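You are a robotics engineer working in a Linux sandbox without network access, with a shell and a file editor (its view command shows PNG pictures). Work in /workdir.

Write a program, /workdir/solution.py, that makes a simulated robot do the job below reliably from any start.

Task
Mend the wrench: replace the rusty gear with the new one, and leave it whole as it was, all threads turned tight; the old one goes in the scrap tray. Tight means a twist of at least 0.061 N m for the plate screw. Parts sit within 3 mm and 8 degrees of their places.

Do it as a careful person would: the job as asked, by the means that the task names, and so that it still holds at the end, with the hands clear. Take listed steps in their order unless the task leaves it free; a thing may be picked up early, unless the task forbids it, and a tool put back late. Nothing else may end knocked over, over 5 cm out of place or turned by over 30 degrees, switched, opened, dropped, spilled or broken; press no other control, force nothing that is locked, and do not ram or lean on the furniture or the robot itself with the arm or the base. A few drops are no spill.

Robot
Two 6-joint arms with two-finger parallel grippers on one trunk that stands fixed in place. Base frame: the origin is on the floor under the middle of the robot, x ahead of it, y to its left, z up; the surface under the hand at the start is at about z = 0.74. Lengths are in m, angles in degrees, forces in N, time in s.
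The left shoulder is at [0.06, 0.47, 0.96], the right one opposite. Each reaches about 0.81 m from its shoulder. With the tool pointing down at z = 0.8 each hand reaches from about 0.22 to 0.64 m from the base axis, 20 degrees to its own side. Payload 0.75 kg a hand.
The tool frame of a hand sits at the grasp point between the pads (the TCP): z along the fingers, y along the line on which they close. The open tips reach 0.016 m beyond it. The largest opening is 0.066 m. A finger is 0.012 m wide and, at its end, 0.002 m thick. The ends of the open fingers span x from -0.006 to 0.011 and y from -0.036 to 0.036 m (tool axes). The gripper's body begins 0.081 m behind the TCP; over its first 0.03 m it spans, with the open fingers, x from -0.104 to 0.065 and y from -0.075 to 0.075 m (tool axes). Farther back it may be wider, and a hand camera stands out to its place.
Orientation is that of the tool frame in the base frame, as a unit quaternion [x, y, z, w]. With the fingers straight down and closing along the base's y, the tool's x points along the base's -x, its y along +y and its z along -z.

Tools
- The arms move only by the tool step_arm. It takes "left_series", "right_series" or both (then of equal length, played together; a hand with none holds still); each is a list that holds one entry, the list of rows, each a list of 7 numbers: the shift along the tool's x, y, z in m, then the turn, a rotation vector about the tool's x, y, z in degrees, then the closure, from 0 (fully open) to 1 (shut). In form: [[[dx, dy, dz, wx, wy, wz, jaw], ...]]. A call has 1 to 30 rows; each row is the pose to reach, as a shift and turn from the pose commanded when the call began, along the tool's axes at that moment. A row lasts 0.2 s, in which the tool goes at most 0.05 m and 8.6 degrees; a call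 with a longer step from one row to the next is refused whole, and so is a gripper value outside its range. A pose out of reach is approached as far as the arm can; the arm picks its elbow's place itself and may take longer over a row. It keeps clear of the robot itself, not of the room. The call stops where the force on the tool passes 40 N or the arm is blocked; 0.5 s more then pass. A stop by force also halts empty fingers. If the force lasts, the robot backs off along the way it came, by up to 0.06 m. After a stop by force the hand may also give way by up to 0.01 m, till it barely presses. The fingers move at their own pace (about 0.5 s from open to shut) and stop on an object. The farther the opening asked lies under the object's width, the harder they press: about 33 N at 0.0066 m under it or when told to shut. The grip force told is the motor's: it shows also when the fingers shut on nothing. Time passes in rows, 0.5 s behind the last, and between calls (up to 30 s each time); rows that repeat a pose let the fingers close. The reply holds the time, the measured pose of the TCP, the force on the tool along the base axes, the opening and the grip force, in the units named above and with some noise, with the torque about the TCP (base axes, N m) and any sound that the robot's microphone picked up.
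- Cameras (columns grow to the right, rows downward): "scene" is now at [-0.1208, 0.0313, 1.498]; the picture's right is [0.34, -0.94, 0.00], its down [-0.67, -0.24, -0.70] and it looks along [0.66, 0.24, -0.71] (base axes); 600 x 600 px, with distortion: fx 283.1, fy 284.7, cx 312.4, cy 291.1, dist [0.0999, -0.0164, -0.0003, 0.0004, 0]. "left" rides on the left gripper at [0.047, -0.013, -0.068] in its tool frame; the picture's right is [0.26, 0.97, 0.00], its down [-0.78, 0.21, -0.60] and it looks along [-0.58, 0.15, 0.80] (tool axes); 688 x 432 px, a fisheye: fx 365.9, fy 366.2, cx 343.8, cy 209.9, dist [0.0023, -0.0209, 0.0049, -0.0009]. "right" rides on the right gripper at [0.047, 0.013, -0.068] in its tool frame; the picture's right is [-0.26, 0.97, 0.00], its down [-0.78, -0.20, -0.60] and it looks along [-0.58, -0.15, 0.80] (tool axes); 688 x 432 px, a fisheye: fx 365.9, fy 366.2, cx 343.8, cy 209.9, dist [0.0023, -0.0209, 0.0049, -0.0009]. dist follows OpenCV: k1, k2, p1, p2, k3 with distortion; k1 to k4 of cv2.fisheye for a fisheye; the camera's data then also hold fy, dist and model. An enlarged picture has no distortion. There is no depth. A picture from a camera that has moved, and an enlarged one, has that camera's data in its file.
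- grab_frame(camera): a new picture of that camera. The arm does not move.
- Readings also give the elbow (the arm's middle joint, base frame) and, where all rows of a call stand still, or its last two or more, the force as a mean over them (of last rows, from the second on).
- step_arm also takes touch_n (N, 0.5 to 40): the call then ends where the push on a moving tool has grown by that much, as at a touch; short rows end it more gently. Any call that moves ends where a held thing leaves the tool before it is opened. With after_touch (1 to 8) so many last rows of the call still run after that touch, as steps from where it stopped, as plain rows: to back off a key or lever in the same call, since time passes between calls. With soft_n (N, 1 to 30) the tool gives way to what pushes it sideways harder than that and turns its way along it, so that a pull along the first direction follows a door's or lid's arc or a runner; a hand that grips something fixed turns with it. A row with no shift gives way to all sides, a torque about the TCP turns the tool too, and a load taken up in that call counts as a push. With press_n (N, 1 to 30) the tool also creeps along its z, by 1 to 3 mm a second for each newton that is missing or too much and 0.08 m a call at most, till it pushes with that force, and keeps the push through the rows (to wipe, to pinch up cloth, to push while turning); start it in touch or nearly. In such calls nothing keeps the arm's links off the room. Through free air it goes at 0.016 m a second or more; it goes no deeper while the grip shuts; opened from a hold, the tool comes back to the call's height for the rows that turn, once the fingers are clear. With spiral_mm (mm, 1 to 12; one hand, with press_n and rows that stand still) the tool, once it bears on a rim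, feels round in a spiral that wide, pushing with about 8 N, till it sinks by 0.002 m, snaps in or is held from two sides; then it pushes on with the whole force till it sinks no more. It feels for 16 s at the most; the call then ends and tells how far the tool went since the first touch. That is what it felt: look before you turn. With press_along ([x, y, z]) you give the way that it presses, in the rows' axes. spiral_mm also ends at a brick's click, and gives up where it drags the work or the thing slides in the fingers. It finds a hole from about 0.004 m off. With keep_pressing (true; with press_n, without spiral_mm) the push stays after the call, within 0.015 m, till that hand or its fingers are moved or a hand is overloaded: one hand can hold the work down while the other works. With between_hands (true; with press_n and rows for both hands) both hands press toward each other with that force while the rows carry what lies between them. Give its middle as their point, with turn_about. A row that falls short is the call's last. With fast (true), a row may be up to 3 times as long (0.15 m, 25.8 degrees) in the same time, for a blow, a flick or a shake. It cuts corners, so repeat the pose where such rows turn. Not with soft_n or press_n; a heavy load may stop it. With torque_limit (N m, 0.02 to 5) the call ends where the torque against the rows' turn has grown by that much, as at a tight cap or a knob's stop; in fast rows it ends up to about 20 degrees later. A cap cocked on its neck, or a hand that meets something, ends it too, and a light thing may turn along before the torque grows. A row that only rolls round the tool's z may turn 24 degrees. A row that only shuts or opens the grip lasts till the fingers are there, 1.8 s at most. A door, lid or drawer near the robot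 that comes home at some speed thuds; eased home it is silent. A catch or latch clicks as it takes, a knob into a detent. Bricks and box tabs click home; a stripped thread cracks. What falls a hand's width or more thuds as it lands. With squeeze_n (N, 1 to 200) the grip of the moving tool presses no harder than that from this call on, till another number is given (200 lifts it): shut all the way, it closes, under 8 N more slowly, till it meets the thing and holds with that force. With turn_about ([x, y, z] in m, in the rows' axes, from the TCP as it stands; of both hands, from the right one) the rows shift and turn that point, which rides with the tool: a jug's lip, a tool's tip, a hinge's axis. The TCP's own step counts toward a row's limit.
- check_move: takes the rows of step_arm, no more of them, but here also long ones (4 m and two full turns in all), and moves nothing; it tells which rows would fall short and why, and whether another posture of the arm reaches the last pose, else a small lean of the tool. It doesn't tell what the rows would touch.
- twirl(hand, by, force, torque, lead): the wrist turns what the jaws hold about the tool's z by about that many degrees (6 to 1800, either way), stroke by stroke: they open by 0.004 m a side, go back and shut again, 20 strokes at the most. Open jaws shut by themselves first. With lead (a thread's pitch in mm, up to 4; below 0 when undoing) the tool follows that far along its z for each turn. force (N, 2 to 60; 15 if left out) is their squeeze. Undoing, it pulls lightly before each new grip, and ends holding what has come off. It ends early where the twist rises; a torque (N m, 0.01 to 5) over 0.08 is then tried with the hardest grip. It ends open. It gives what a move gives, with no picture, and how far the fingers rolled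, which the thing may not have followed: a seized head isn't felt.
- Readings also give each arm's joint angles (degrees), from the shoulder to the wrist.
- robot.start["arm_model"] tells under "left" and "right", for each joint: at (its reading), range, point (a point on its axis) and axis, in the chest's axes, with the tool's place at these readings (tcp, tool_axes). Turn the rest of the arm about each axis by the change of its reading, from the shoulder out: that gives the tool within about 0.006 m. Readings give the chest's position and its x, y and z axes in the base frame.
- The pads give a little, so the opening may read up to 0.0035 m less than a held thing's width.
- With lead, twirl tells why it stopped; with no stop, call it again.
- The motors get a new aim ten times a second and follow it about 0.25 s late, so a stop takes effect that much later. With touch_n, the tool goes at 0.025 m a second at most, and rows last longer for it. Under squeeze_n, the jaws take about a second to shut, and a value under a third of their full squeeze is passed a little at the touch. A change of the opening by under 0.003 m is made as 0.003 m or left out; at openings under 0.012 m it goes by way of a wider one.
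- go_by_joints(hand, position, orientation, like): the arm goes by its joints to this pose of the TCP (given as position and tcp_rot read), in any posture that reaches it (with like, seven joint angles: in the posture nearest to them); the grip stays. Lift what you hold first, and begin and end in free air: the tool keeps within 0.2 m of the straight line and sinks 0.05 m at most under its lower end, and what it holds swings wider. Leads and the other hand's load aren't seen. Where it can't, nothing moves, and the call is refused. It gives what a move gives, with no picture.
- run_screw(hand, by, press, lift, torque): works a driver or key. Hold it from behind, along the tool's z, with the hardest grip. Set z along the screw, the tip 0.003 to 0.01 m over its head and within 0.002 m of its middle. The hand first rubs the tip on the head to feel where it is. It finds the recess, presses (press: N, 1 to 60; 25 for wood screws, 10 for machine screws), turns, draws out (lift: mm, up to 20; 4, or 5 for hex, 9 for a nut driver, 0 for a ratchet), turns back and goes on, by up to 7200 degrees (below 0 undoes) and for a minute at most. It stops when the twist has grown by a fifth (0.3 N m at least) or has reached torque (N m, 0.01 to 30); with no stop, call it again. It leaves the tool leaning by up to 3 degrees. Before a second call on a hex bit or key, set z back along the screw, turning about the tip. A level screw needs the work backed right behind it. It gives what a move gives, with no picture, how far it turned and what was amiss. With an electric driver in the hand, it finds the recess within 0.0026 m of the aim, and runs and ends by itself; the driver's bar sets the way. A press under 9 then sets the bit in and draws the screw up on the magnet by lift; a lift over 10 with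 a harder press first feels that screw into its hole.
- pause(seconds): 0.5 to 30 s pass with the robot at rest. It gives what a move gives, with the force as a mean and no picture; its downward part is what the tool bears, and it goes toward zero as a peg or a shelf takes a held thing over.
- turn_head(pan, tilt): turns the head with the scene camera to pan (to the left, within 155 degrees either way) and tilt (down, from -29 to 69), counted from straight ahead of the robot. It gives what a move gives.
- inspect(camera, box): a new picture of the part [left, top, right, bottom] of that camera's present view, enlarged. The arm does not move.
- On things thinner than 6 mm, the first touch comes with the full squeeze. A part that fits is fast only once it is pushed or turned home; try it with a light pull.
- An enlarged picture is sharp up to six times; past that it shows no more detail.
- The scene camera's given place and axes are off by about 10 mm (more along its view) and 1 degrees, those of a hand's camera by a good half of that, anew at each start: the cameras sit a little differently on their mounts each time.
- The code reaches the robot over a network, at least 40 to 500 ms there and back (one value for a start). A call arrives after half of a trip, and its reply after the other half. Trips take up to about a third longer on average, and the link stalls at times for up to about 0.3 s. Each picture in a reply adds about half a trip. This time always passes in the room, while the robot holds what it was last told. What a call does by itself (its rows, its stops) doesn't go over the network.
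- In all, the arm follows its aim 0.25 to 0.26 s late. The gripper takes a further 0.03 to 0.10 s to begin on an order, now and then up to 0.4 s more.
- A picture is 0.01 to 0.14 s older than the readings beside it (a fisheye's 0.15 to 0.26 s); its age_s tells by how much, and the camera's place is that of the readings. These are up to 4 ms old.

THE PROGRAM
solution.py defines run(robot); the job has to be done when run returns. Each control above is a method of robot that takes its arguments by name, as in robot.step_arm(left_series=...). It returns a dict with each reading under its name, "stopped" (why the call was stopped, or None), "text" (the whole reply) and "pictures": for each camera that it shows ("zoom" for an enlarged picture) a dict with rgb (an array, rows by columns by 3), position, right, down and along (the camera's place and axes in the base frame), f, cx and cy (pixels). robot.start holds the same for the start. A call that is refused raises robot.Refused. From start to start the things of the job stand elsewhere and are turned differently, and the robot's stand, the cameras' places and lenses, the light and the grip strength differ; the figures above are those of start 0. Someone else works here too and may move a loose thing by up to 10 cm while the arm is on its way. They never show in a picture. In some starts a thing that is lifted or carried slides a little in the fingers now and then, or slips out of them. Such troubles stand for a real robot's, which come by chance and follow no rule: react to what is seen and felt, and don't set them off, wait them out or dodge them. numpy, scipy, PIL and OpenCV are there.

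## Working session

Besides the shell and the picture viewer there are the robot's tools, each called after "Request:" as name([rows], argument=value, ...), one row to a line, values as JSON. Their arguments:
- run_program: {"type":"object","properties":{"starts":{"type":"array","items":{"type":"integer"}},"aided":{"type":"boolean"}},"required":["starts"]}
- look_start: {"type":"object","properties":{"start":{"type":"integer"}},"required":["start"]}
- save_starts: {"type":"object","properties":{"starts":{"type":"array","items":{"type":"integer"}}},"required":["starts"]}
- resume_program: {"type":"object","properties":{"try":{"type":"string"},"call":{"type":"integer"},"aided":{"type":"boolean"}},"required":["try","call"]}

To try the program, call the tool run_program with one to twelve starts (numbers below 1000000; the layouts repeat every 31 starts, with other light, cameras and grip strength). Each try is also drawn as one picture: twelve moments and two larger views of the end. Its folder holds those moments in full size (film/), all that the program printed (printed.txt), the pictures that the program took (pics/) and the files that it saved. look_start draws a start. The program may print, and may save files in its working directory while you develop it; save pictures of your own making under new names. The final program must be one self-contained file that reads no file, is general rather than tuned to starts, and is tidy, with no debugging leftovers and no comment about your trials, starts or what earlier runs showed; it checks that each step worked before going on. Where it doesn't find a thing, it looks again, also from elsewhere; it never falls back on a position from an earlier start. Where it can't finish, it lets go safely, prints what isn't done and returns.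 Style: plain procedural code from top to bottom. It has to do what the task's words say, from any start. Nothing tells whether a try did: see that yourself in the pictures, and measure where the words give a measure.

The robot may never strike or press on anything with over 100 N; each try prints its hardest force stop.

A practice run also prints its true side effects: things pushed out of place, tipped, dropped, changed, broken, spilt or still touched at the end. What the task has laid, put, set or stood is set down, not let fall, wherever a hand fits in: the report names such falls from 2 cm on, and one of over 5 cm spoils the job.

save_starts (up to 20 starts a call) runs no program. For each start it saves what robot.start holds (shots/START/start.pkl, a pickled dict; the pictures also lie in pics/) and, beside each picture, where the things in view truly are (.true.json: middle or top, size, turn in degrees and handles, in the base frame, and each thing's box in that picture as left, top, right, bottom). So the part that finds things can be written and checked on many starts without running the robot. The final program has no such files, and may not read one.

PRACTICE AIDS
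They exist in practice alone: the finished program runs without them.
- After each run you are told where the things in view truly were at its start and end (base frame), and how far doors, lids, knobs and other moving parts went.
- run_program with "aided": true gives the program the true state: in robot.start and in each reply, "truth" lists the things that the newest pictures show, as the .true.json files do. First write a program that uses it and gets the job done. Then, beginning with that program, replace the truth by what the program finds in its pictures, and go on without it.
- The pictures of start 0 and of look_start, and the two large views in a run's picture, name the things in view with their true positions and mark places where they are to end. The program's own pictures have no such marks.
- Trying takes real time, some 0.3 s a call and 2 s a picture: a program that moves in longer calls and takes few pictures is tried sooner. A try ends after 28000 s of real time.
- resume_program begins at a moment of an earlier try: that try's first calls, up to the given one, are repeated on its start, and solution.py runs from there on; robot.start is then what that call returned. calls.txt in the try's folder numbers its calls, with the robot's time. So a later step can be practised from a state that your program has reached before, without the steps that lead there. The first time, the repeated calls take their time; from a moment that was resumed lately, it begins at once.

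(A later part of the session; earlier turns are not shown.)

```bash
cd /workdir && cat src/a_math.py src/b_shape.py src/c_fit.py
```

```text
from types import SimpleNamespace

import cv2
import numpy as np
from scipy.linalg import block_diag
from scipy.ndimage import gaussian_filter, gaussian_filter1d, maximum_filter, maximum_filter1d
from scipy.signal import fftconvolve
from scipy.spatial import ConvexHull
from scipy.spatial.transform import Rotation

MM = 0.001
DEG = np.pi / 180
UP = np.array([0.0, 0.0, 1.0])


# ---------------------------------------------------------------- poses

def turn(vector):
    return Rotation.from_rotvec(vector).as_matrix()


def turn_vector(matrix):
    return Rotation.from_matrix(matrix[:3, :3]).as_rotvec()


def frame(place=(0, 0, 0), axes=None):
    pose = np.eye(4)
    pose[:3, 3] = place
    if axes is not None:
        pose[:3, :3] = axes
    return pose


def yawed(degrees):
    return frame(axes=turn(UP * degrees * DEG))


def heading(pose):
    """The yaw of a pose, going by its y axis, in degrees."""
    return np.arctan2(-pose[0, 1], pose[1, 1]) / DEG


def inverse(pose):
    return frame(-pose[:3, :3].T @ pose[:3, 3], pose[:3, :3].T)


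def carry(pose, points):
    return np.asarray(points, float) @ pose[:3, :3].T + pose[:3, 3]


def nudged(pose, step):
    """The pose shifted, and turned about its own origin, along its parent's axes."""
    return frame(pose[:3, 3] + step[:3], turn(step[3:]) @ pose[:3, :3])


def gap(goal, pose):
    """The step that nudges pose onto goal."""
    return np.r_[goal[:3, 3] - pose[:3, 3], turn_vector(goal[:3, :3] @ pose[:3, :3].T)]


def unit(vectors):
    return vectors / (np.linalg.norm(vectors, axis=-1, keepdims=True) + 1e-12)


def squared_up(axes):
    u, _, v = np.linalg.svd(axes)
    return u @ v


def spread(shift_mm, turn_deg):
    """A pose covariance from standard deviations, one number or three for each half."""
    return np.diag(np.r_[np.ones(3) * shift_mm * MM, np.ones(3) * turn_deg * DEG] ** 2)


# ---------------------------------------------------------------- cameras

def told_camera(picture):
    axes = np.array([picture["right"], picture["down"], picture["along"]]).T
    return frame(picture["position"], squared_up(axes))


def project(picture, points):
    """Pixels of points given in the camera's own axes."""
    x, y, z = np.moveaxis(np.asarray(points, float), -1, 0)
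    k = picture.get("dist")
    if picture.get("model") == "fisheye":
        r = np.hypot(x, y) + 1e-12
        angle = np.arctan2(r, z)
        scale = angle * np.polyval([k[3], k[2], k[1], k[0], 1], np.minimum(angle, 1.3) ** 2) / r
        x, y = x * scale, y * scale
    else:
        x, y = x / np.maximum(z, 1e-4), y / np.maximum(z, 1e-4)
        if k is not None:
            r2 = np.minimum(x * x + y * y, 3.0)
            scale = np.polyval([k[4], k[1], k[0], 1], r2)
            x, y = (x * scale + 2 * k[2] * x * y + k[3] * (r2 + 2 * x * x),
                    y * scale + 2 * k[3] * x * y + k[2] * (r2 + 2 * y * y))
    return np.stack([picture["f"] * x + picture["cx"] - 0.5,
                     picture.get("fy", picture["f"]) * y + picture["cy"] - 0.5], -1)


# ---------------------------------------------------------------- shapes
# A shape is a list of pieces. A piece has edge samples (point, tangent, the normals of the two
# faces that meet there, fillet, look as an outline, look as a crease) and may hide what is behind it.

NONE, WARM, MAT, RED, DARK, ANY = range(6)


def disc(radius, count=48):
    angle = (np.arange(count) + 0.5) * 2 * np.pi / count
    return radius * np.stack([np.cos(angle), np.sin(angle)], 1)


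def oblong(x0, x1, y0, y1):
    return np.array([[x0, y0], [x1, y0], [x1, y1], [x0, y1]])


def grid(x0, x1, y0, y1, z, pitch):
    return np.stack(np.broadcast_arrays(np.arange(x0, x1, pitch)[:, None], np.arange(y0, y1, pitch), z), -1)


def pear(big, small, length):
    """The outline round a circle at the origin and a smaller one that lies length along -y."""
    lean = np.arcsin((big - small) / length)
    head = np.linspace(-lean, np.pi + lean, 40)
    tail = np.linspace(np.pi + lean, 2 * np.pi - lean, 30)
    return np.vstack([big * np.stack([np.cos(head), np.sin(head)], 1),
                      small * np.stack([np.cos(tail), np.sin(tail)], 1) - [0, length]])


def edge(a, b, first, second, outline, crease=NONE, fillet=0.0, pitch=1.5 * MM):
    a, b = np.asarray(a, float), np.asarray(b, float)
    count = int(np.linalg.norm(b - a) / pitch + 0.437) or 1
    points = a + (np.arange(count)[:, None] + 0.5) / count * (b - a)
    rest = np.r_[unit(b - a), first, second, fillet, outline, crease]
    return np.hstack([points, np.tile(rest, (count, 1))])


def piece(edges=(), corners=None):
    part = {"edges": np.vstack([np.zeros((0, 15)), *edges])}
    if corners is not None:
        part.update(corners=corners, planes=np.unique(ConvexHull(corners).equations.round(7), axis=0),
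                    middle=corners.mean(0), reach=np.linalg.norm(corners - corners.mean(0), axis=1).max())
    return part


def bare(shape):
    """The shape without edges: it only hides what is behind it."""
    return [{**part, **piece()} for part in shape]


def solids(shape):
    return [part for part in shape if "corners" in part]


def prism(outline, z0, z1, top=NONE, side=NONE, foot=NONE, crease=NONE, fillet=0.0, pitch=1.5 * MM):
    """An upright convex prism; top, side, foot and crease tell how those edges look."""
    along = unit(np.roll(outline, -1, 0) - outline)
    normal = np.stack([along[:, 1], -along[:, 0], 0 * along[:, 0]], 1)
    before = np.roll(normal, 1, 0)
    core = outline - fillet * ((normal + before) / (1 + np.sum(normal * before, 1))[:, None])[:, :2]
    low, high = z0 + fillet, z1 - fillet
    edges = []
    for a, b, n, m in zip(core, np.roll(core, -1, 0), normal, before):
        edges.append(edge([*a, high], [*b, high], UP, n, top, crease, fillet, pitch))
        edges.append(edge([*a, low], [*b, low], -UP, n, foot, NONE, fillet, pitch))
        edges.append(edge([*a, low], [*a, high], m, n, side, NONE, fillet, pitch))
    edges = [e for e in edges if e[0, 13] or e[0, 14]]
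    return piece(edges, np.array([[*p, z] for p in outline for z in (z0, z1)]))


def line_on_top(outline, z, look, pitch=1.5 * MM, closed=True):
    """A level line, such as a hole's rim; look tells how its inside differs from its outside."""
    edges = []
    for a, b in list(zip(outline, np.roll(outline, -1, 0)))[:None if closed else -1]:
        out = unit(np.array([b[1] - a[1], a[0] - b[0], 0]))
        edges.append(edge([*a, z], [*b, z], UP, unit(UP + 0.01 * out), NONE, look, 0.0, pitch))
    return piece(edges)


def facing_edges(shape, pose, eye):
    """The edge samples of a shape that face the eye: points, tangents, outward directions, looks."""
    table = np.vstack([p["edges"] for p in shape])
    points, tangent, first, second = (table[:, i:i + 3] for i in (0, 3, 6, 9))
    sight = unit(carry(inverse(pose), eye) - points)
    a, b = np.sum(sight * first, 1), np.sum(sight * second, 1)
    outline = (a > 0) != (b > 0)
    look = np.where(outline, table[:, 13], np.where(a > 0, table[:, 14], NONE)).astype(int)
    out = unit(np.cross(tangent, sight))
    out *= np.sign(np.sum(out * np.where(outline[:, None], first + second, second - first), 1))[:, None]
    points = points + table[:, 12:13] * np.where(outline[:, None], out, unit(first + second))
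    return carry(pose, points), tangent @ pose[:3, :3].T, out @ pose[:3, :3].T, look


def hidden(points, eye, shape, pose):
    """Which points lie behind the shape, seen from the eye."""
    back = inverse(pose)
    points, eye = carry(back, points), carry(back, eye)
    ray = eye - points
    sight = unit(ray)
    result = np.zeros(len(points), bool)
    for part in solids(shape):
        to_eye = eye - part["middle"]
        near = np.flatnonzero((sight @ to_eye) ** 2 > to_eye @ to_eye - part["reach"] ** 2)
        if not len(near):
            continue
        height = points[near] @ part["planes"][:, :3].T + part["planes"][:, 3]
        rate = ray[near] @ part["planes"][:, :3].T + 1e-15
        crossing = -height / rate
        enter = np.where(rate < 0, crossing, 0).max(1, initial=0)
        leave = np.where(rate > 0, crossing, 1).min(1, initial=1)
        result[near] |= enter < leave
    return result


# ---------------------------------------------------------------- fitting shapes to pictures

def edge_strength(strip, look):
    """How much each place along the strips (inside to outside) looks like the wanted edge, 0 to 1."""
    slope = gaussian_filter1d(strip, 1.0, axis=1, order=1, mode="nearest")
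    padded = np.pad(strip, ((0, 0), (3, 3), (0, 0)), mode="edge")
    inner, outer = padded[:, :-6] + 4, padded[:, 6:] + 4
    level = np.maximum(inner.mean(2), outer.mean(2)) + 12
    red, green, blue = np.moveaxis(slope, 2, 0)
    warm_in, warm_out = (np.log(c[..., 0] / c[..., 2]) for c in (inner, outer))
    red_in = np.log(inner[..., 0] / inner[..., 1])
    size = np.linalg.norm(slope, axis=2) / np.sqrt(3)
    choices = {WARM: (0.6 * (blue - red), (warm_in > 0.05) & (warm_out < np.maximum(warm_in - 0.5, 0.05))),
               MAT: (0.6 * (red - blue), (warm_in < -0.1) & (warm_out > warm_in + 0.2)),
               RED: (0.6 * (green - red), (red_in > 0.55) & (inner[..., 0] > 35)),
               DARK: (slope.mean(2), True), ANY: (size, True)}
    response = np.zeros(size.shape)
    strength = np.zeros(size.shape)
    for kind, (value, fits) in choices.items():
        rows = look == kind
        response[rows] = value[rows]
        contrast = np.maximum(value * fits / level, 0)[rows]
        strength[rows] = contrast ** 2 / (contrast ** 2 + 0.06 ** 2)
    return response, strength


def edge_candidates(image, pixels, normals, look, reach):
    """For each sample, the offsets (px) and strengths of the likeliest edges along its normal."""
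    steps = np.arange(-reach - 2, reach + 3)
    across = normals[:, ::-1] * [1, -1]
    strip = 0
    for aside in (-2, -1, 0, 1, 2):
        at = (pixels + aside * across)[:, None] + steps[:, None] * normals[:, None]
        strip = strip + cv2.remap(image, at.astype(np.float32), None, cv2.INTER_LINEAR,
                                  borderMode=cv2.BORDER_REPLICATE) / 5
    response, strength = edge_strength(strip, look)
    strength[(response < maximum_filter1d(response, 3, axis=1)) | (strength < 0.08)] = 0
    strength[:, :2] = strength[:, -2:] = 0
    best = np.clip(np.argsort(-strength, 1)[:, :4], 1, len(steps) - 2)
    left, mid, right = (np.take_along_axis(response, best + i, 1) for i in (-1, 0, 1))
    fine = np.clip(0.5 * (right - left) / np.maximum(2 * mid - left - right, 1e-6), -0.5, 0.5)
    return steps[best] + fine, np.take_along_axis(strength, best, 1)


def samples_in_view(picture, camera, shape, pose, blockers):
    """The edge samples that the picture should show, with their pixels, normals and pixel gradients."""
    if not shape:
        return None
    eye = camera[:3, 3]
    points, tangent, out, look = facing_edges(shape, pose, eye)
    back = inverse(camera)
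    pixels = project(picture, carry(back, points))
    size = np.array(picture["rgb"].shape[1::-1])
    index = np.flatnonzero((look != NONE) & np.all((pixels > 4) & (pixels < size - 5), 1)
                           & (carry(back, points)[:, 2] > 0.01))
    margin = np.linalg.norm(points[index] - eye, axis=1)[:, None] * 3 / picture["f"] * out[index]
    lifted = points[index] + 1.5 * MM * unit(eye - points[index])
    covered = np.zeros(len(index), bool)
    for other, other_pose in blockers:
        outside, inside = np.split(hidden(np.vstack([lifted + margin, lifted - margin]), eye, other, other_pose), 2)
        covered |= outside if other_pose is pose else outside | inside
    index = index[~covered]
    if not len(index):
        return None
    points, pixels = points[index], pixels[index]
    slopes = np.stack([project(picture, carry(back, points + 1e-5 * axis)) - pixels for axis in np.eye(3)], 2) / 1e-5
    normals = unit(np.einsum("nij,nj->ni", slopes, tangent[index]))[:, ::-1] * [1, -1]
    normals *= np.sign(np.einsum("ni,nij,nj->n", normals, slopes, out[index]))[:, None]
    keep = np.sort(np.unique(np.c_[pixels // 4, np.round(normals)].astype(int), axis=0, return_index=True)[1])
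    return {"points": points[keep], "pixels": pixels[keep], "normals": normals[keep],
            "look": look[index][keep], "gradient": np.einsum("ni,nij->nj", normals, slopes)[keep]}


def settle(rows, offsets, strengths, step, widths):
    """Soft matching of samples to edges, from wide to narrow; step is in units of the prior."""
    for width in widths:
        miss = offsets - (rows @ step)[:, None]
        weight = strengths * np.exp(-0.5 * (miss / width) ** 2)
        weight /= weight.sum(1, keepdims=True) + 0.25
        noise = max(2.0, width) ** 2
        normal = rows.T @ (rows * weight.sum(1)[:, None]) / noise + np.eye(len(step))
        step = np.linalg.solve(normal, rows.T @ (weight * offsets).sum(1) / noise)
    miss = offsets - (rows @ step)[:, None]
    match = (strengths * np.exp(-0.5 * (miss / widths[-1]) ** 2)).max(1)
    return step, normal, match


def best_step(rows, offsets, strengths, step, doubt):
    """The step that puts most samples on edges, tried from several draws of the prior."""
    widths = np.geomspace(max(doubt / 2, 1.5), 1.0, 9)
    starts = [step]
    if doubt > 3:
        draws = np.random.default_rng(0).normal(size=(1500, len(step)))
        some = slice(None, None, len(rows) // 250 + 1)
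        miss = offsets[some] - (draws @ rows[some].T)[:, :, None]
        score = (strengths[some] / (1 + (miss / (doubt / 4)) ** 2)).max(2).sum(1)
        starts += list(draws[np.argsort(-score)[:8]])
    results = [settle(rows, offsets, strengths, s, widths if i == 0 else widths[2:]) for i, s in enumerate(starts)]
    return max(results, key=lambda r: r[2].sum() - r[0] @ r[0])


def root_of(covariance):
    values, vectors = np.linalg.eigh(covariance)
    keep = values > 1e-12
    return vectors[:, keep] * np.sqrt(values[keep])


def poses_after(things, roots, step):
    """Each thing's pose on the board after the step, and the axes of what it is on."""
    poses, axes = {None: frame()}, {}
    while len(axes) < len(things):
        for name, thing in things.items():
            if name not in poses and thing["on"] in poses:
                poses[name] = poses[thing["on"]] @ nudged(thing["pose"], roots[name] @ step)
                axes[name] = poses[thing["on"]][:3, :3]
    return poses, axes


def pixel_slopes(seen, name, things, roots, poses, axes):
    """How the samples move across their edges with the step, if they are fixed to this thing."""
    rows = 0
    while name is not None:
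        lever = np.cross(seen["points"] - poses[name][:3, 3], seen["gradient"])
        rows = rows + np.hstack([seen["gradient"] @ axes[name], lever @ axes[name]]) @ roots[name]
        name = things[name]["on"]
    return rows


def fit(pictures, things):
    """Fit the poses of the things to pictures taken by the thing named "camera", or from their own "eye".

    A thing has a shape, the name of the thing it is on, its pose there and a doubt (covariance).
    Returns for each its pose and doubt, how many samples were shown, and the share that met an edge.
    """
    images = [p["rgb"].astype(np.float32) for p in pictures]
    roots = dict(zip(things, np.split(block_diag(*[root_of(t["doubt"]) for t in things.values()]), len(things))))
    step = np.zeros(roots["camera"].shape[1])
    normal, owners, match, doubt = np.eye(len(step)), np.array([""]), np.zeros(1), None
    for _ in range(7):
        poses, axes = poses_after(things, roots, step)
        blockers = [(t["shape"], poses[n]) for n, t in things.items() if t["shape"]]
        batches = []
        for picture, image in zip(pictures, images):
            for name, thing in things.items():
                seen = samples_in_view(picture, picture.get("eye", poses["camera"]), thing["shape"], poses[name],
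                                       blockers + picture.get("fingers", []))
                if seen:
                    rows, own = (pixel_slopes(seen, n, things, roots, poses, axes) for n in (name, "camera"))
                    batches.append((name, image, seen, rows - own))
        if not batches:
            break
        rows = np.vstack([b[3] for b in batches])
        owners = np.concatenate([[b[0]] * len(b[3]) for b in batches])
        doubts = [doubt or np.median(np.linalg.norm(b[3], axis=1)) for b in batches]
        found = [edge_candidates(image, seen["pixels"], seen["normals"], seen["look"], int(np.clip(2.5 * d, 5, 90)))
                 for (_, image, seen, _), d in zip(batches, doubts)]
        offsets = np.vstack([f[0] for f in found]) + (rows @ step)[:, None]
        before = step
        step, normal, match = best_step(rows, offsets, np.vstack([f[1] for f in found]), step, max(doubts))
        moved = np.abs(rows @ (step - before)).max()
        if moved < 1 and max(doubts) <= 3:
            break
        doubt = min(max(doubts) / 2, max(moved / 3, 2))
    covariance = np.linalg.inv(normal)
    return {name: {"pose": nudged(thing["pose"], roots[name] @ step),
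                   "doubt": roots[name] @ covariance @ roots[name].T,
                   "shown": int(np.sum(owners == name)),
                   "share": np.sum(match[owners == name] > 0.2) / max(np.sum(owners == name), 20)}
            for name, thing in things.items()}
```

```bash
cd /workdir && cat src/d_kin.py src/e_things.py src/f_arm.py
```

```text
# ---------------------------------------------------------------- arm kinematics

JOINTS = [0, 1, 3, 4, 5, 6]


def arm_of(start, hand):
    model = start["arm_model"][hand]
    chest = frame(start["chest position"], squared_up(np.array(start["chest axes"]).T))
    return {"at": np.array(model["at"])[JOINTS] * DEG,
            "range": np.array(model["range"])[JOINTS] * DEG,
            "point": carry(chest, np.array(model["point"])[JOINTS]),
            "axis": unit(np.array(model["axis"])[JOINTS]) @ chest[:3, :3].T,
            "tool": chest @ frame(model["tcp"], squared_up(np.array(model["tool_axes"]).T))}


def forward(arm, angles):
    """The tool's pose at these joint angles, and its Jacobian."""
    pose, axes, points = np.eye(4), [], []
    spins = turn(arm["axis"] * (angles - arm["at"])[:, None])
    for axis, point, spin in zip(arm["axis"], arm["point"], spins):
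        axes.append(pose[:3, :3] @ axis)
        points.append(carry(pose, point))
        pose = pose @ frame(point - spin @ point, spin)
    pose = pose @ arm["tool"]
    return pose, np.hstack([np.cross(axes, pose[:3, 3] - np.array(points)), axes]).T


def angles_for(arm, goal, angles):
    """The joint angles nearest to the given ones that put the tool at, or near, the goal."""
    for _ in range(50):
        pose, jacobian = forward(arm, angles)
        error = gap(goal, pose)
        if np.abs(error).max() < 1e-6:
            break
        change = np.linalg.solve(jacobian.T @ jacobian + 1e-7 * np.eye(6), jacobian.T @ error)
        angles = np.clip(angles + change * min(1, 0.25 / np.abs(change).max()), *arm["range"].T)
    return angles


def overreach(arm, goal):
    """How far the wrist lies beyond easy reach, with the tool at the goal."""
    shoulder, elbow, wrist = arm["point"][[1, 2, 4]]
    reach = 0.978 * (np.linalg.norm(elbow - shoulder) + np.linalg.norm(wrist - elbow))
    return np.linalg.norm(carry(goal @ inverse(arm["tool"]), wrist) - shoulder) - reach


# ---------------------------------------------------------------- the things of the job
# The board's frame has its origin on the mat under the gear's axis; the wrench's handle lies along -y.

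MAT_EDGE = oblong(-123, 193, -428.5, 288) * MM
STEM = np.array([0, -29.25, 0]) * MM
TABLE_TOP, BODY_TOP, PLATE_TOP = -12 * MM, 28 * MM, 32 * MM


def block(x0, x1, y0, y1, height):
    return prism(oblong(x0, x1, y0, y1) * MM, 0, height * MM, WARM, WARM, WARM, fillet=0.9 * MM)


def finger(side):
    tip = np.array([[-1.46, -0.06, 16], [8.57, -0.06, 16], [8.57, 1.64, 16], [-1.46, 1.64, 16]])
    root = tip + 40 * np.array([[-0.354, 0.099, -1], [0.115, 0.099, -1], [0.197, 0.446, -1], [-0.354, 0.446, -1]])
    heel = np.array([[-32, 0, -62], [22, 0, -62], [22, 45, -62], [-32, 45, -62], [18, 26, -30]])
    tip, root, heel = (c * [MM, side * MM, MM] for c in (tip, root, heel))
    normal = unit(np.cross(np.roll(tip, -1, 0) - tip, root - tip))
    normal *= np.sign(np.sum(normal * (tip - tip.mean(0)), 1))[:, None]
    edges = [edge(tip[i], tip[(i + 1) % 4], UP, normal[i], DARK, pitch=0.5 * MM) for i in range(4)]
    edges += [edge(tip[i], root[i], normal[i - 1], normal[i], DARK, pitch=MM) for i in range(4)]
    return [piece(edges, np.vstack([tip, root])), piece([], np.vstack([root, heel]))]


def gear(outline, facet):
    angle = np.arange(96) * np.pi / 48
    zigzag = np.tile([21.77, 20.4], 48)[:, None] * np.stack([np.cos(angle), np.sin(angle)], 1)
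    facets = [line_on_top(carry(yawed(yaw), [[out, -6, 0], [out, 6, 0]])[:, :2] * MM, z * MM, facet, 0.75 * MM, False)
              for yaw in (0, 90, 180, 270) for out, z in ((8.15, 55), (9.5, 53.6))]
    top = 54.8 * MM if outline else 53.4 * MM
    return [prism(oblong(-9.5, 9.5, -9.5, 9.5) * MM, 34 * MM, top, outline, outline, fillet=1.5 * MM),
            prism(disc(13.15 * MM, 24), 21.7 * MM, 34 * MM, side=outline),
            prism(disc((21.7 if outline else 20) * MM), 0, 21.2 * MM, side=outline),
            line_on_top(zigzag * MM, 21.7 * MM, ANY), *facets]


BOARD = [line_on_top(MAT_EDGE, 0, MAT, pitch=8 * MM),
         block(32.65, 43.6, -8, 16, 11), block(-43.6, -32.65, -8, 16, 11), block(-10, 10, 32.7, 42.7, 11),
         block(14.8, 25.5, -247.4, -223.4, 11), block(-25.5, -14.8, -247.4, -223.4, 11),
         block(-10, 10, -282, -272, 11), block(83, 107, -270, -205, 9),
         block(-110, -50, 107, 113, 8), block(-110, -50, 167, 173, 8)]
BODY = [prism(pear(32, 23, 45.1) * MM, 0, BODY_TOP, top=ANY, crease=ANY),
        prism(oblong(-14, 14, -270, -68) * MM, 0, 25 * MM),
        line_on_top(np.roll(oblong(-12.95, 12.95, -35.9, -24), 1, 0) * MM, BODY_TOP, DARK, closed=False)]
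PAWL = [prism(oblong(-2.42, 2.42, -3.6, 3.6) * MM, BODY_TOP, 40.5 * MM, top=ANY, side=ANY, crease=ANY, pitch=0.6 * MM),
        line_on_top(oblong(-1.43, 1.43, -2.62, 2.62) * MM, 42 * MM, ANY, pitch=0.6 * MM)]
PLATE = [prism(pear(30, 21, 45.1) * MM, 0, 4 * MM, top=ANY, foot=ANY), prism(disc(17.5 * MM, 24), 4 * MM, 12 * MM),
         line_on_top(disc(4.75 * MM) + STEM[:2], 4 * MM, ANY, 0.6 * MM), line_on_top(disc(13.75 * MM), 12 * MM, ANY)]
LEVER = [prism(disc(7 * MM), 0.3 * MM, 13 * MM, RED, RED, fillet=0.5 * MM, pitch=MM),
         prism(np.array([[-2.4, -24.9], [2.4, -24.9], [3.95, -5], [-3.95, -5]]) * MM, 0.3 * MM, 13 * MM, RED, RED,
               fillet=0.5 * MM, pitch=MM)]
SCREW = [prism(disc(4.05 * MM, 32), -0.4 * MM, 4.5 * MM, ANY, ANY, ANY, ANY, fillet=0.4 * MM, pitch=0.5 * MM),
         prism(disc(2.35 * MM, 16), -11.4 * MM, 0, side=ANY, pitch=0.5 * MM),
         prism(disc(1.7 * MM, 16), -12.6 * MM, -11 * MM, foot=ANY, pitch=0.5 * MM),
         line_on_top(disc(2.2 * MM, 24), 4.5 * MM, ANY, 0.5 * MM)]
TRAY = [prism(disc(10 * MM, 16) + np.repeat(oblong(40, -40, 47.5, -47.5) * MM, 4, 0), 0, 28 * MM,
              top=WARM, foot=WARM, fillet=MM, pitch=3 * MM)]
FINGERS = {side: finger(side) for side in (-1, 1)}
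PALM = np.vstack([*grid(-104, 66, -78, 79, -68, 13), *grid(20, 70, -37, 12, -52, 12)]) * MM
SHAPES = {"board": BOARD, "body": BODY, "pawl": PAWL, "plate": PLATE, "lever": LEVER, "tray": TRAY,
          "near screw": SCREW, "far screw": SCREW, "rusty gear": gear(ANY, NONE), "new gear": gear(NONE, ANY)}

# What each part of the whole wrench sits on, and where.
SEATS = {"pawl": ("body", STEM), "plate": ("body", UP * BODY_TOP), "lever": ("pawl", UP * PLATE_TOP),
         "rusty gear": ("body", UP * 6 * MM), "new gear": ("body", UP * 6 * MM),
         "near screw": ("plate", np.array([-12, -50, 4]) * MM), "far screw": ("plate", np.array([12, -50, 4]) * MM)}
SCREWS, GEARS = ("near screw", "far screw"), ("rusty gear", "new gear")
# A screw on its side, with its head toward +x.
LYING = frame(UP * 4.2 * MM, turn([0, 81 * DEG, 0]))


# ---------------------------------------------------------------- the robot and its errors
# cell.errors holds the left arm's joint offsets and sag, its camera's mount and the board's pose.
# A joint only moves once its command leads it by cell.slack, give or take its FRICTION.

cell = SimpleNamespace()
OFFSET, SAG, MOUNT, PLACE = (slice(i, i + 6) for i in (0, 6, 12, 18))
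ERROR_SIZES = np.r_[np.array([2, 2, 2, 2.5, 2, 2.5, 0.01, 1, 1, 1, 1, 0.01]) * DEG,
                    np.full(3, 6 * MM), np.full(3, 0.7 * DEG), np.full(3, 15 * MM), np.array([0.1, 0.1, 1.5]) * DEG]
SLACK = np.array([0, -0.7, 0.25, 0.25, -0.47, 0]) * DEG
FRICTION = np.array([0.37, 0.88, 0.6, 0.25, 0.37, 0.45]) * DEG
LAG_PER_NEWTON = np.array([0, 0.1, 0.075, 0, 0, 0]) * DEG
JOINT_EASE = np.array([0.15, 20, 0.4, 20, 20, 20]) * DEG
STRIDE = np.repeat([8 * MM, 2 * DEG], 3)
WIDEST, CLEAR, MARGIN = 66 * MM, 70 * MM, 14 * MM
TIPS = UP * 16 * MM
DOWN = frame(axes=np.diag([-1.0, 1.0, -1.0]))


class Unfinished(Exception):
    """A step that did not work."""


class Dropped(Exception):
    """The held thing has left the fingers."""


def order(control, **arguments):
    cell.reading = getattr(cell.robot, control)(**arguments)
    cell.heard.update(sound for sound in ("pop", "snap") if sound in cell.reading["text"])
    return cell.reading


def read_pose(hand="left"):
    return frame(cell.reading[hand + "_position"], Rotation.from_quat(cell.reading[hand + "_tcp_rot"]).as_matrix())


def read_angles(hand="left"):
    """The joint readings, their rounding mended with the reading of the tool's pose."""
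    angles = np.array(cell.reading[hand + "_joint angles"])[JOINTS] * DEG
    pose, jacobian = forward(cell.arms[hand], angles)
    weighted = jacobian.T * np.repeat([100, 1], 3)
    return angles + np.linalg.solve(weighted @ jacobian + np.eye(6), weighted @ gap(read_pose(hand), pose))


def read_lag():
    angles = read_angles()
    return angles_for(cell.arms["left"], cell.command["left"], angles) - angles


def opening():
    return cell.reading["left_width"]


def board_pose():
    return nudged(cell.board, cell.errors[PLACE]) @ frame(-cell.trim)


def mount_pose():
    return nudged(cell.mount, cell.errors[MOUNT])


def weight_levers(angles):
    pose, jacobian = forward(cell.arms["left"], angles)
    return jacobian[2] + np.cross(jacobian[3:].T, pose[:3, :3] @ [-0.01, 0, -0.12])[:, 2]


def true_angles(angles):
    return angles + cell.errors[OFFSET] + cell.errors[SAG] * weight_levers(angles)


def tool_pose(angles=None):
    """Where the left tool truly is, in the board's frame."""
    angles = read_angles() if angles is None else angles
    return inverse(board_pose()) @ forward(cell.arms["left"], true_angles(angles))[0]


def angles_at(goal, near):
    """The joint readings that put the left tool at this pose in the board's frame."""
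    angles = angles_for(cell.arms["left"], board_pose() @ goal, near)
    return 2 * angles - true_angles(angles)


def moved_over(lever):
    """Turns a step of a rigid body at one point into its step at the point that lies lever from there."""
    matrix = np.eye(6)
    matrix[:3, 3:] = np.cross(lever, np.eye(3))
    return matrix


def camera_model(angles):
    """The hand camera's pose in the board's frame (in the tool's, without angles) and its slopes by the errors."""
    slopes = np.zeros((6, len(ERROR_SIZES)))
    if angles is None:
        slopes[:, MOUNT] = np.eye(6)
        return mount_pose(), slopes
    tool, jacobian = forward(cell.arms["left"], true_angles(angles))
    camera, board = tool @ mount_pose(), board_pose()
    slopes[:, OFFSET] = moved_over(camera[:3, 3] - tool[:3, 3]) @ jacobian
    slopes[:, SAG] = slopes[:, OFFSET] * weight_levers(angles)
    slopes[:, MOUNT] = np.kron(np.eye(2), tool[:3, :3])
    slopes[:, PLACE] = -moved_over(camera[:3, 3] - board[:3, 3])
    return inverse(board) @ camera, np.kron(np.eye(2), board[:3, :3].T) @ slopes


def calibrate(angles, camera):
    """Add a sighting of the hand camera's pose, and fit the errors to all sightings so far."""
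    weight = np.linalg.inv(camera["doubt"] + (spread(0.05, 0.02) if angles is None else spread(0.15, 0.05)))
    cell.sightings.append((angles, camera["pose"], weight))
    for round_ in range(4):
        normal = np.diag(ERROR_SIZES ** -2.0)
        pull = -normal @ cell.errors
        for angles, pose, weight in cell.sightings:
            expected, slopes = camera_model(angles)
            miss = gap(pose, expected)
            trust = 1 / (1 + miss @ weight @ miss / 25) if round_ else 1
            normal += trust * slopes.T @ weight @ slopes
            pull += trust * slopes.T @ weight @ miss
        cell.error_doubt = np.linalg.inv(normal)
        cell.errors = cell.errors + cell.error_doubt @ pull


# ---------------------------------------------------------------- where things are
# cell.places gives for each thing what it is on (None for the table) and its pose there.

def place_of(name):
    if name in (None, "hand"):
        return tool_pose() if name else frame()
    on, pose = cell.places[name]
    return place_of(on) @ pose


def bottom_of(name):
    """The hand, or the lowest thing of the pile that this one is part of."""
    return bottom_of(cell.places[name][0]) if name != "hand" and cell.places[name][0] else name


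def attach(name, on):
    cell.places[name] = (on, inverse(place_of(on)) @ place_of(name))


def seat_of(name):
    return place_of(SEATS[name][0]) @ frame(SEATS[name][1])


def held():
    return next((name for name, (on, _) in cell.places.items() if on == "hand"), None)


def corners_of(name):
    return np.vstack([part["corners"] for part in solids(SHAPES[name])])


def middle_of(name):
    return carry(place_of(name), corners_of(name).mean(0))


def is_loose(name):
    return name not in cell.places or cell.places[name][0] is None


def ground(points):
    """The height of the board, or of the table, under each point."""
    on_board = (points[..., :2] > MAT_EDGE.min(0) - 8 * MM) & (points[..., :2] < MAT_EDGE.max(0) + 8 * MM)
    return np.where(on_board.all(-1), 0, TABLE_TOP)


def skyline(points, margin, but=()):
    """The height of what stands within the margin of each point, leaving out some things."""
    heights = ground(points)
    for name in cell.places:
        for part in solids(SHAPES[name]) if name not in but and bottom_of(name) != "hand" else []:
            corners = carry(place_of(name), part["corners"])
            sides = ConvexHull(corners[:, :2]).equations
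            near = (points[..., :2] @ sides[:, :2].T + sides[:, 2]).max(-1) < margin
            heights[near] = np.maximum(heights[near], corners[:, 2].max())
    return heights


def lacking(poses, width, margin=MARGIN, but=()):
    """How far the tool must rise from each pose till the hand and its load clear everything by the margin."""
    fingers = [np.linspace(*np.split(shape[0]["corners"], 2), 7).reshape(-1, 3) + [0, side * width / 2, 0]
               for side, shape in FINGERS.items()]
    load = [carry(inverse(tool_pose()) @ place_of(n), corners_of(n)) for n in cell.places if bottom_of(n) == "hand"]
    points = np.array([carry(pose, np.vstack([PALM, *fingers, *load])) for pose in poses])
    return (skyline(points, 0.75 * margin, but) + margin - points[..., 2]).max(1)


def working_point():
    """The foot of what the fingers hold, or else their tips, in the tool's frame."""
    return cell.places[held()][1][:3, 3] if held() else TIPS


# ---------------------------------------------------------------- moving

def upright(place, yaw):
    return frame(place) @ yawed(yaw) @ DOWN


def raised(pose, height):
    return frame(UP * height) @ pose


def leaned(goal):
    """The goal, leaned outward about the fingertips as far as the arm's reach demands."""
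    arm, tips = cell.arms["left"], frame(carry(goal, TIPS))
    axis = unit(np.cross(tips[:3, 3] - carry(inverse(board_pose()), arm["point"][1]), UP))
    for angle in np.arange(0, 40, 0.25) * DEG:
        pose = tips @ frame(axes=turn(axis * angle)) @ inverse(tips) @ goal
        if overreach(arm, board_pose() @ pose) < 0:
            break
    return pose


def play(hand, rows, end, **options):
    """Play the rows, which lead to the end pose; returns why the arm stopped, or None."""
    rows = [[*map(float, row), cell.jaw[hand]] for row in rows]
    stopped = order("step_arm", **{hand + "_series": [rows]}, **options)["stopped"]
    cell.command[hand] = end
    if stopped or "out of reach" in cell.reading["text"] or np.linalg.norm(gap(end, read_pose(hand))[3:]) > 15 * DEG:
        cell.command[hand] = read_pose(hand)
        cell.slack *= hand != "left"
    if hand == "left" and held() and opening() < cell.grip - 4 * MM:
        raise Dropped
    return stopped


def send(hand, poses, width=None, hold=0):
    """Command these poses of the base frame in turn; returns why the arm stopped, or None."""
    if width is not None:
        cell.jaw[hand] = 1 - width / WIDEST
    path, last = [], cell.command[hand]
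    for pose in poses + poses[-1:] * hold:
        step = gap(pose, last)
        count = int(max(np.linalg.norm(step[:3]) / 0.045, np.linalg.norm(step[3:]) / (8.3 * DEG))) + 1
        path += [nudged(last, step * (i + 1) / count) for i in range(count)]
        last = pose
    for part in (path[first:first + 20] for first in range(0, len(path), 20)):
        steps = [inverse(cell.command[hand]) @ pose for pose in part]
        if play(hand, [np.r_[step[:3, 3], turn_vector(step) / DEG] for step in steps], part[-1]):
            break
    return cell.reading["stopped"]


def set_jaws(width):
    send("left", [cell.command["left"]], width)


def relax():
    """Ease the command to where no joint is about to slip."""
    send("left", [forward(cell.arms["left"], read_angles() + cell.slack)[0]])


def roll(degrees, width, **options):
    """Set the jaws, then roll the left wrist; a positive roll tightens a screw."""
    cell.jaw["left"] = 1 - width / WIDEST
    turns = np.r_[np.linspace(0, degrees, int(abs(degrees) / 23.9) + 2), degrees]
    return play("left", [[0, 0, 0, 0, 0, t] for t in turns], cell.command["left"] @ yawed(degrees), **options)


def roll_for(goal):
    """The wrist's roll at this pose of the tool in the board's frame."""
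    arm, goal = cell.arms["left"], board_pose() @ goal
    out = goal[:3, 3] - arm["point"][0]
    return np.angle(-(goal[0, 0] + 1j * goal[1, 0]) / (out[0] + 1j * out[1])) - cell.errors[OFFSET][5]


def within_reach(goal):
    """Whether the left arm can take this pose, clear of the trunk, of a straight wrist and of the ends of its roll."""
    pose = board_pose() @ goal
    if overreach(cell.arms["left"], pose) > 0 or carry(pose, PALM - 0.09 * UP)[:, 0].min() < 0.15:
        return False
    angles = angles_at(goal, np.r_[read_angles()[:3], 0, 70 * DEG, roll_for(goal)])
    return abs(angles[3]) < 75 * DEG and angles[4] > 15 * DEG and abs(angles[5]) < 165 * DEG


def push(hand="left"):
    """The upward force that a hand reads, the joints' friction included."""
    return cell.reading.get(hand + "_mean force", cell.reading[hand + "_contact_force"])[2]


def note_slack(moved):
    """Learn the slack of the joints that have just moved freely, by these angles."""
    if not cell.reading["stopped"] and -11 < push() < 4.5:
        cell.slack += 0.5 * (np.abs(moved) > 0.25 * DEG) * (read_lag() - np.sign(moved) * FRICTION - cell.slack)


def way(goal):
    """The left tool's poses from where it is straight to a goal in the board's frame."""
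    start = tool_pose()
    step = gap(goal, start)
    yaw = turn_vector(goal @ inverse(start))[2]
    yaw += 2 * np.pi * np.round((roll_for(goal) - read_angles()[5] - yaw) / (2 * np.pi))
    step[3:] = turn_vector(yawed(-yaw / DEG) @ goal @ inverse(start))
    pace = 12 * MM if held() else 25 * MM
    count = int(max(np.linalg.norm(step[:3]) / pace, abs(yaw) / (7.5 * DEG), np.linalg.norm(step[3:]) / (5 * DEG))) + 1
    return [nudged(nudged(start, step * part), np.r_[0, 0, 0, 0, 0, yaw * part])
            for part in np.r_[np.arange(count), count - 0.25, count] / count]


def follow(poses, width=None):
    """Move the left tool along a way, allowing for the joints' friction."""
    angles, lag, commands = read_angles(), read_lag(), []
    for pose in poses[1:]:
        before, angles = angles, angles_at(pose, angles)
        share = np.clip(np.abs(angles - before) / (0.3 * DEG), 0, 1)
        lag += share * (cell.slack + np.sign(angles - before) * FRICTION - lag)
        commands.append(forward(cell.arms["left"], angles + lag)[0])
    send("left", commands, width, hold=1)
    note_slack(angles - before)


def glide(goal, width=None):
    follow(way(leaned(goal)), width)


def travel(goal, width=None):
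    """Go to the goal, or as near above it as is safe, passing over all that is in the way. A load is carried low."""
    for least in (0 if held() else CLEAR, 2 * CLEAR):
        poses = way(leaned(goal))
        heights = np.array([carry(pose, TIPS)[2] for pose in poses])
        lack = np.maximum(lacking(poses, width or opening()), 0)
        level = np.maximum(heights + maximum_filter1d(lack, 3), least)
        rises = np.minimum(np.maximum.accumulate(level), np.maximum.accumulate(level[::-1])[::-1]) - heights
        arch = [leaned(raised(pose, rise)) for pose, rise in zip(poses, rises)]
        if rises[0] > 4 * MM:
            glide(arch[0])
        follow(arch, width)
        if np.linalg.norm(miss(arch[-1])[:3]) < 15 * MM:
            if rises[-1] > lack[-1] + 4 * MM:
                glide(raised(poses[-1], lack[-1]))
            return


def miss(goal):
    """The step from the tool to the goal, taken at the working point."""
    return gap(goal @ frame(working_point()), tool_pose() @ frame(working_point()))


def steer(goal, rise, force=0.0):
    """One small step: the tool rises (or sinks) by so much, presses harder by force, and makes for the goal's axis.

    The wrist does most of the sideways work and the shoulder the height, since the big joints stick.
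    """
    arm, angles, lag = cell.arms["left"], read_angles(), read_lag()
    step = np.clip(miss(goal), -STRIDE, STRIDE)
    step[2] = rise
    tool, jacobian = forward(arm, true_angles(angles))
    jacobian = np.kron(np.eye(2), board_pose()[:3, :3].T) @ moved_over(tool[:3, :3] @ working_point()) @ jacobian
    weighted = jacobian.T @ np.linalg.inv(spread(0.1, 0.5))
    change = np.linalg.solve(weighted @ jacobian + np.diag(JOINT_EASE ** -2.0), weighted @ step)
    lag[3:] = cell.slack[3:] = np.clip(0.7 * cell.slack[3:] + 0.3 * lag[3:], -1.2 * DEG, 1.2 * DEG)
    if rise:
        brink = cell.slack[1] - np.sign(rise) * (FRICTION[1] - 0.25 * DEG)
        lag[1] = min(lag[1], brink) if rise > 0 else max(lag[1], brink)
    send("left", [forward(arm, angles + change + lag + force * LAG_PER_NEWTON)[0]], hold=2)
    note_slack((read_angles() - angles) * (np.arange(6) < 3))


def centre(goal, within=0.5 * MM):
    """Bring the working point onto the goal's axis."""
    for _ in range(4):
        if np.linalg.norm(miss(goal)[:2]) > within:
            steer(goal, 0)


def lower(goal, force=5.5, pace=3 * MM):
    """Sink along the goal's axis; returns whether the tool got there before it met something."""
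    for _ in range(40):
        left = -miss(goal)[2]
        if left < 0.5 * MM:
            return True
        steer(goal, -np.clip(left / 2, min(left, pace), 4 * pace))
        if push() > force or "out of reach" in cell.reading["text"]:
            break
    return False


def lift(goal, pace=8 * MM, force=20):
    """Rise along the goal's axis; returns whether the tool got there without pulling hard."""
    for _ in range(20):
        if miss(goal)[2] < 0:
            return True
        steer(goal, min(pace, miss(goal)[2] + 2 * MM))
        if push() < -force:
            break
    return False
```

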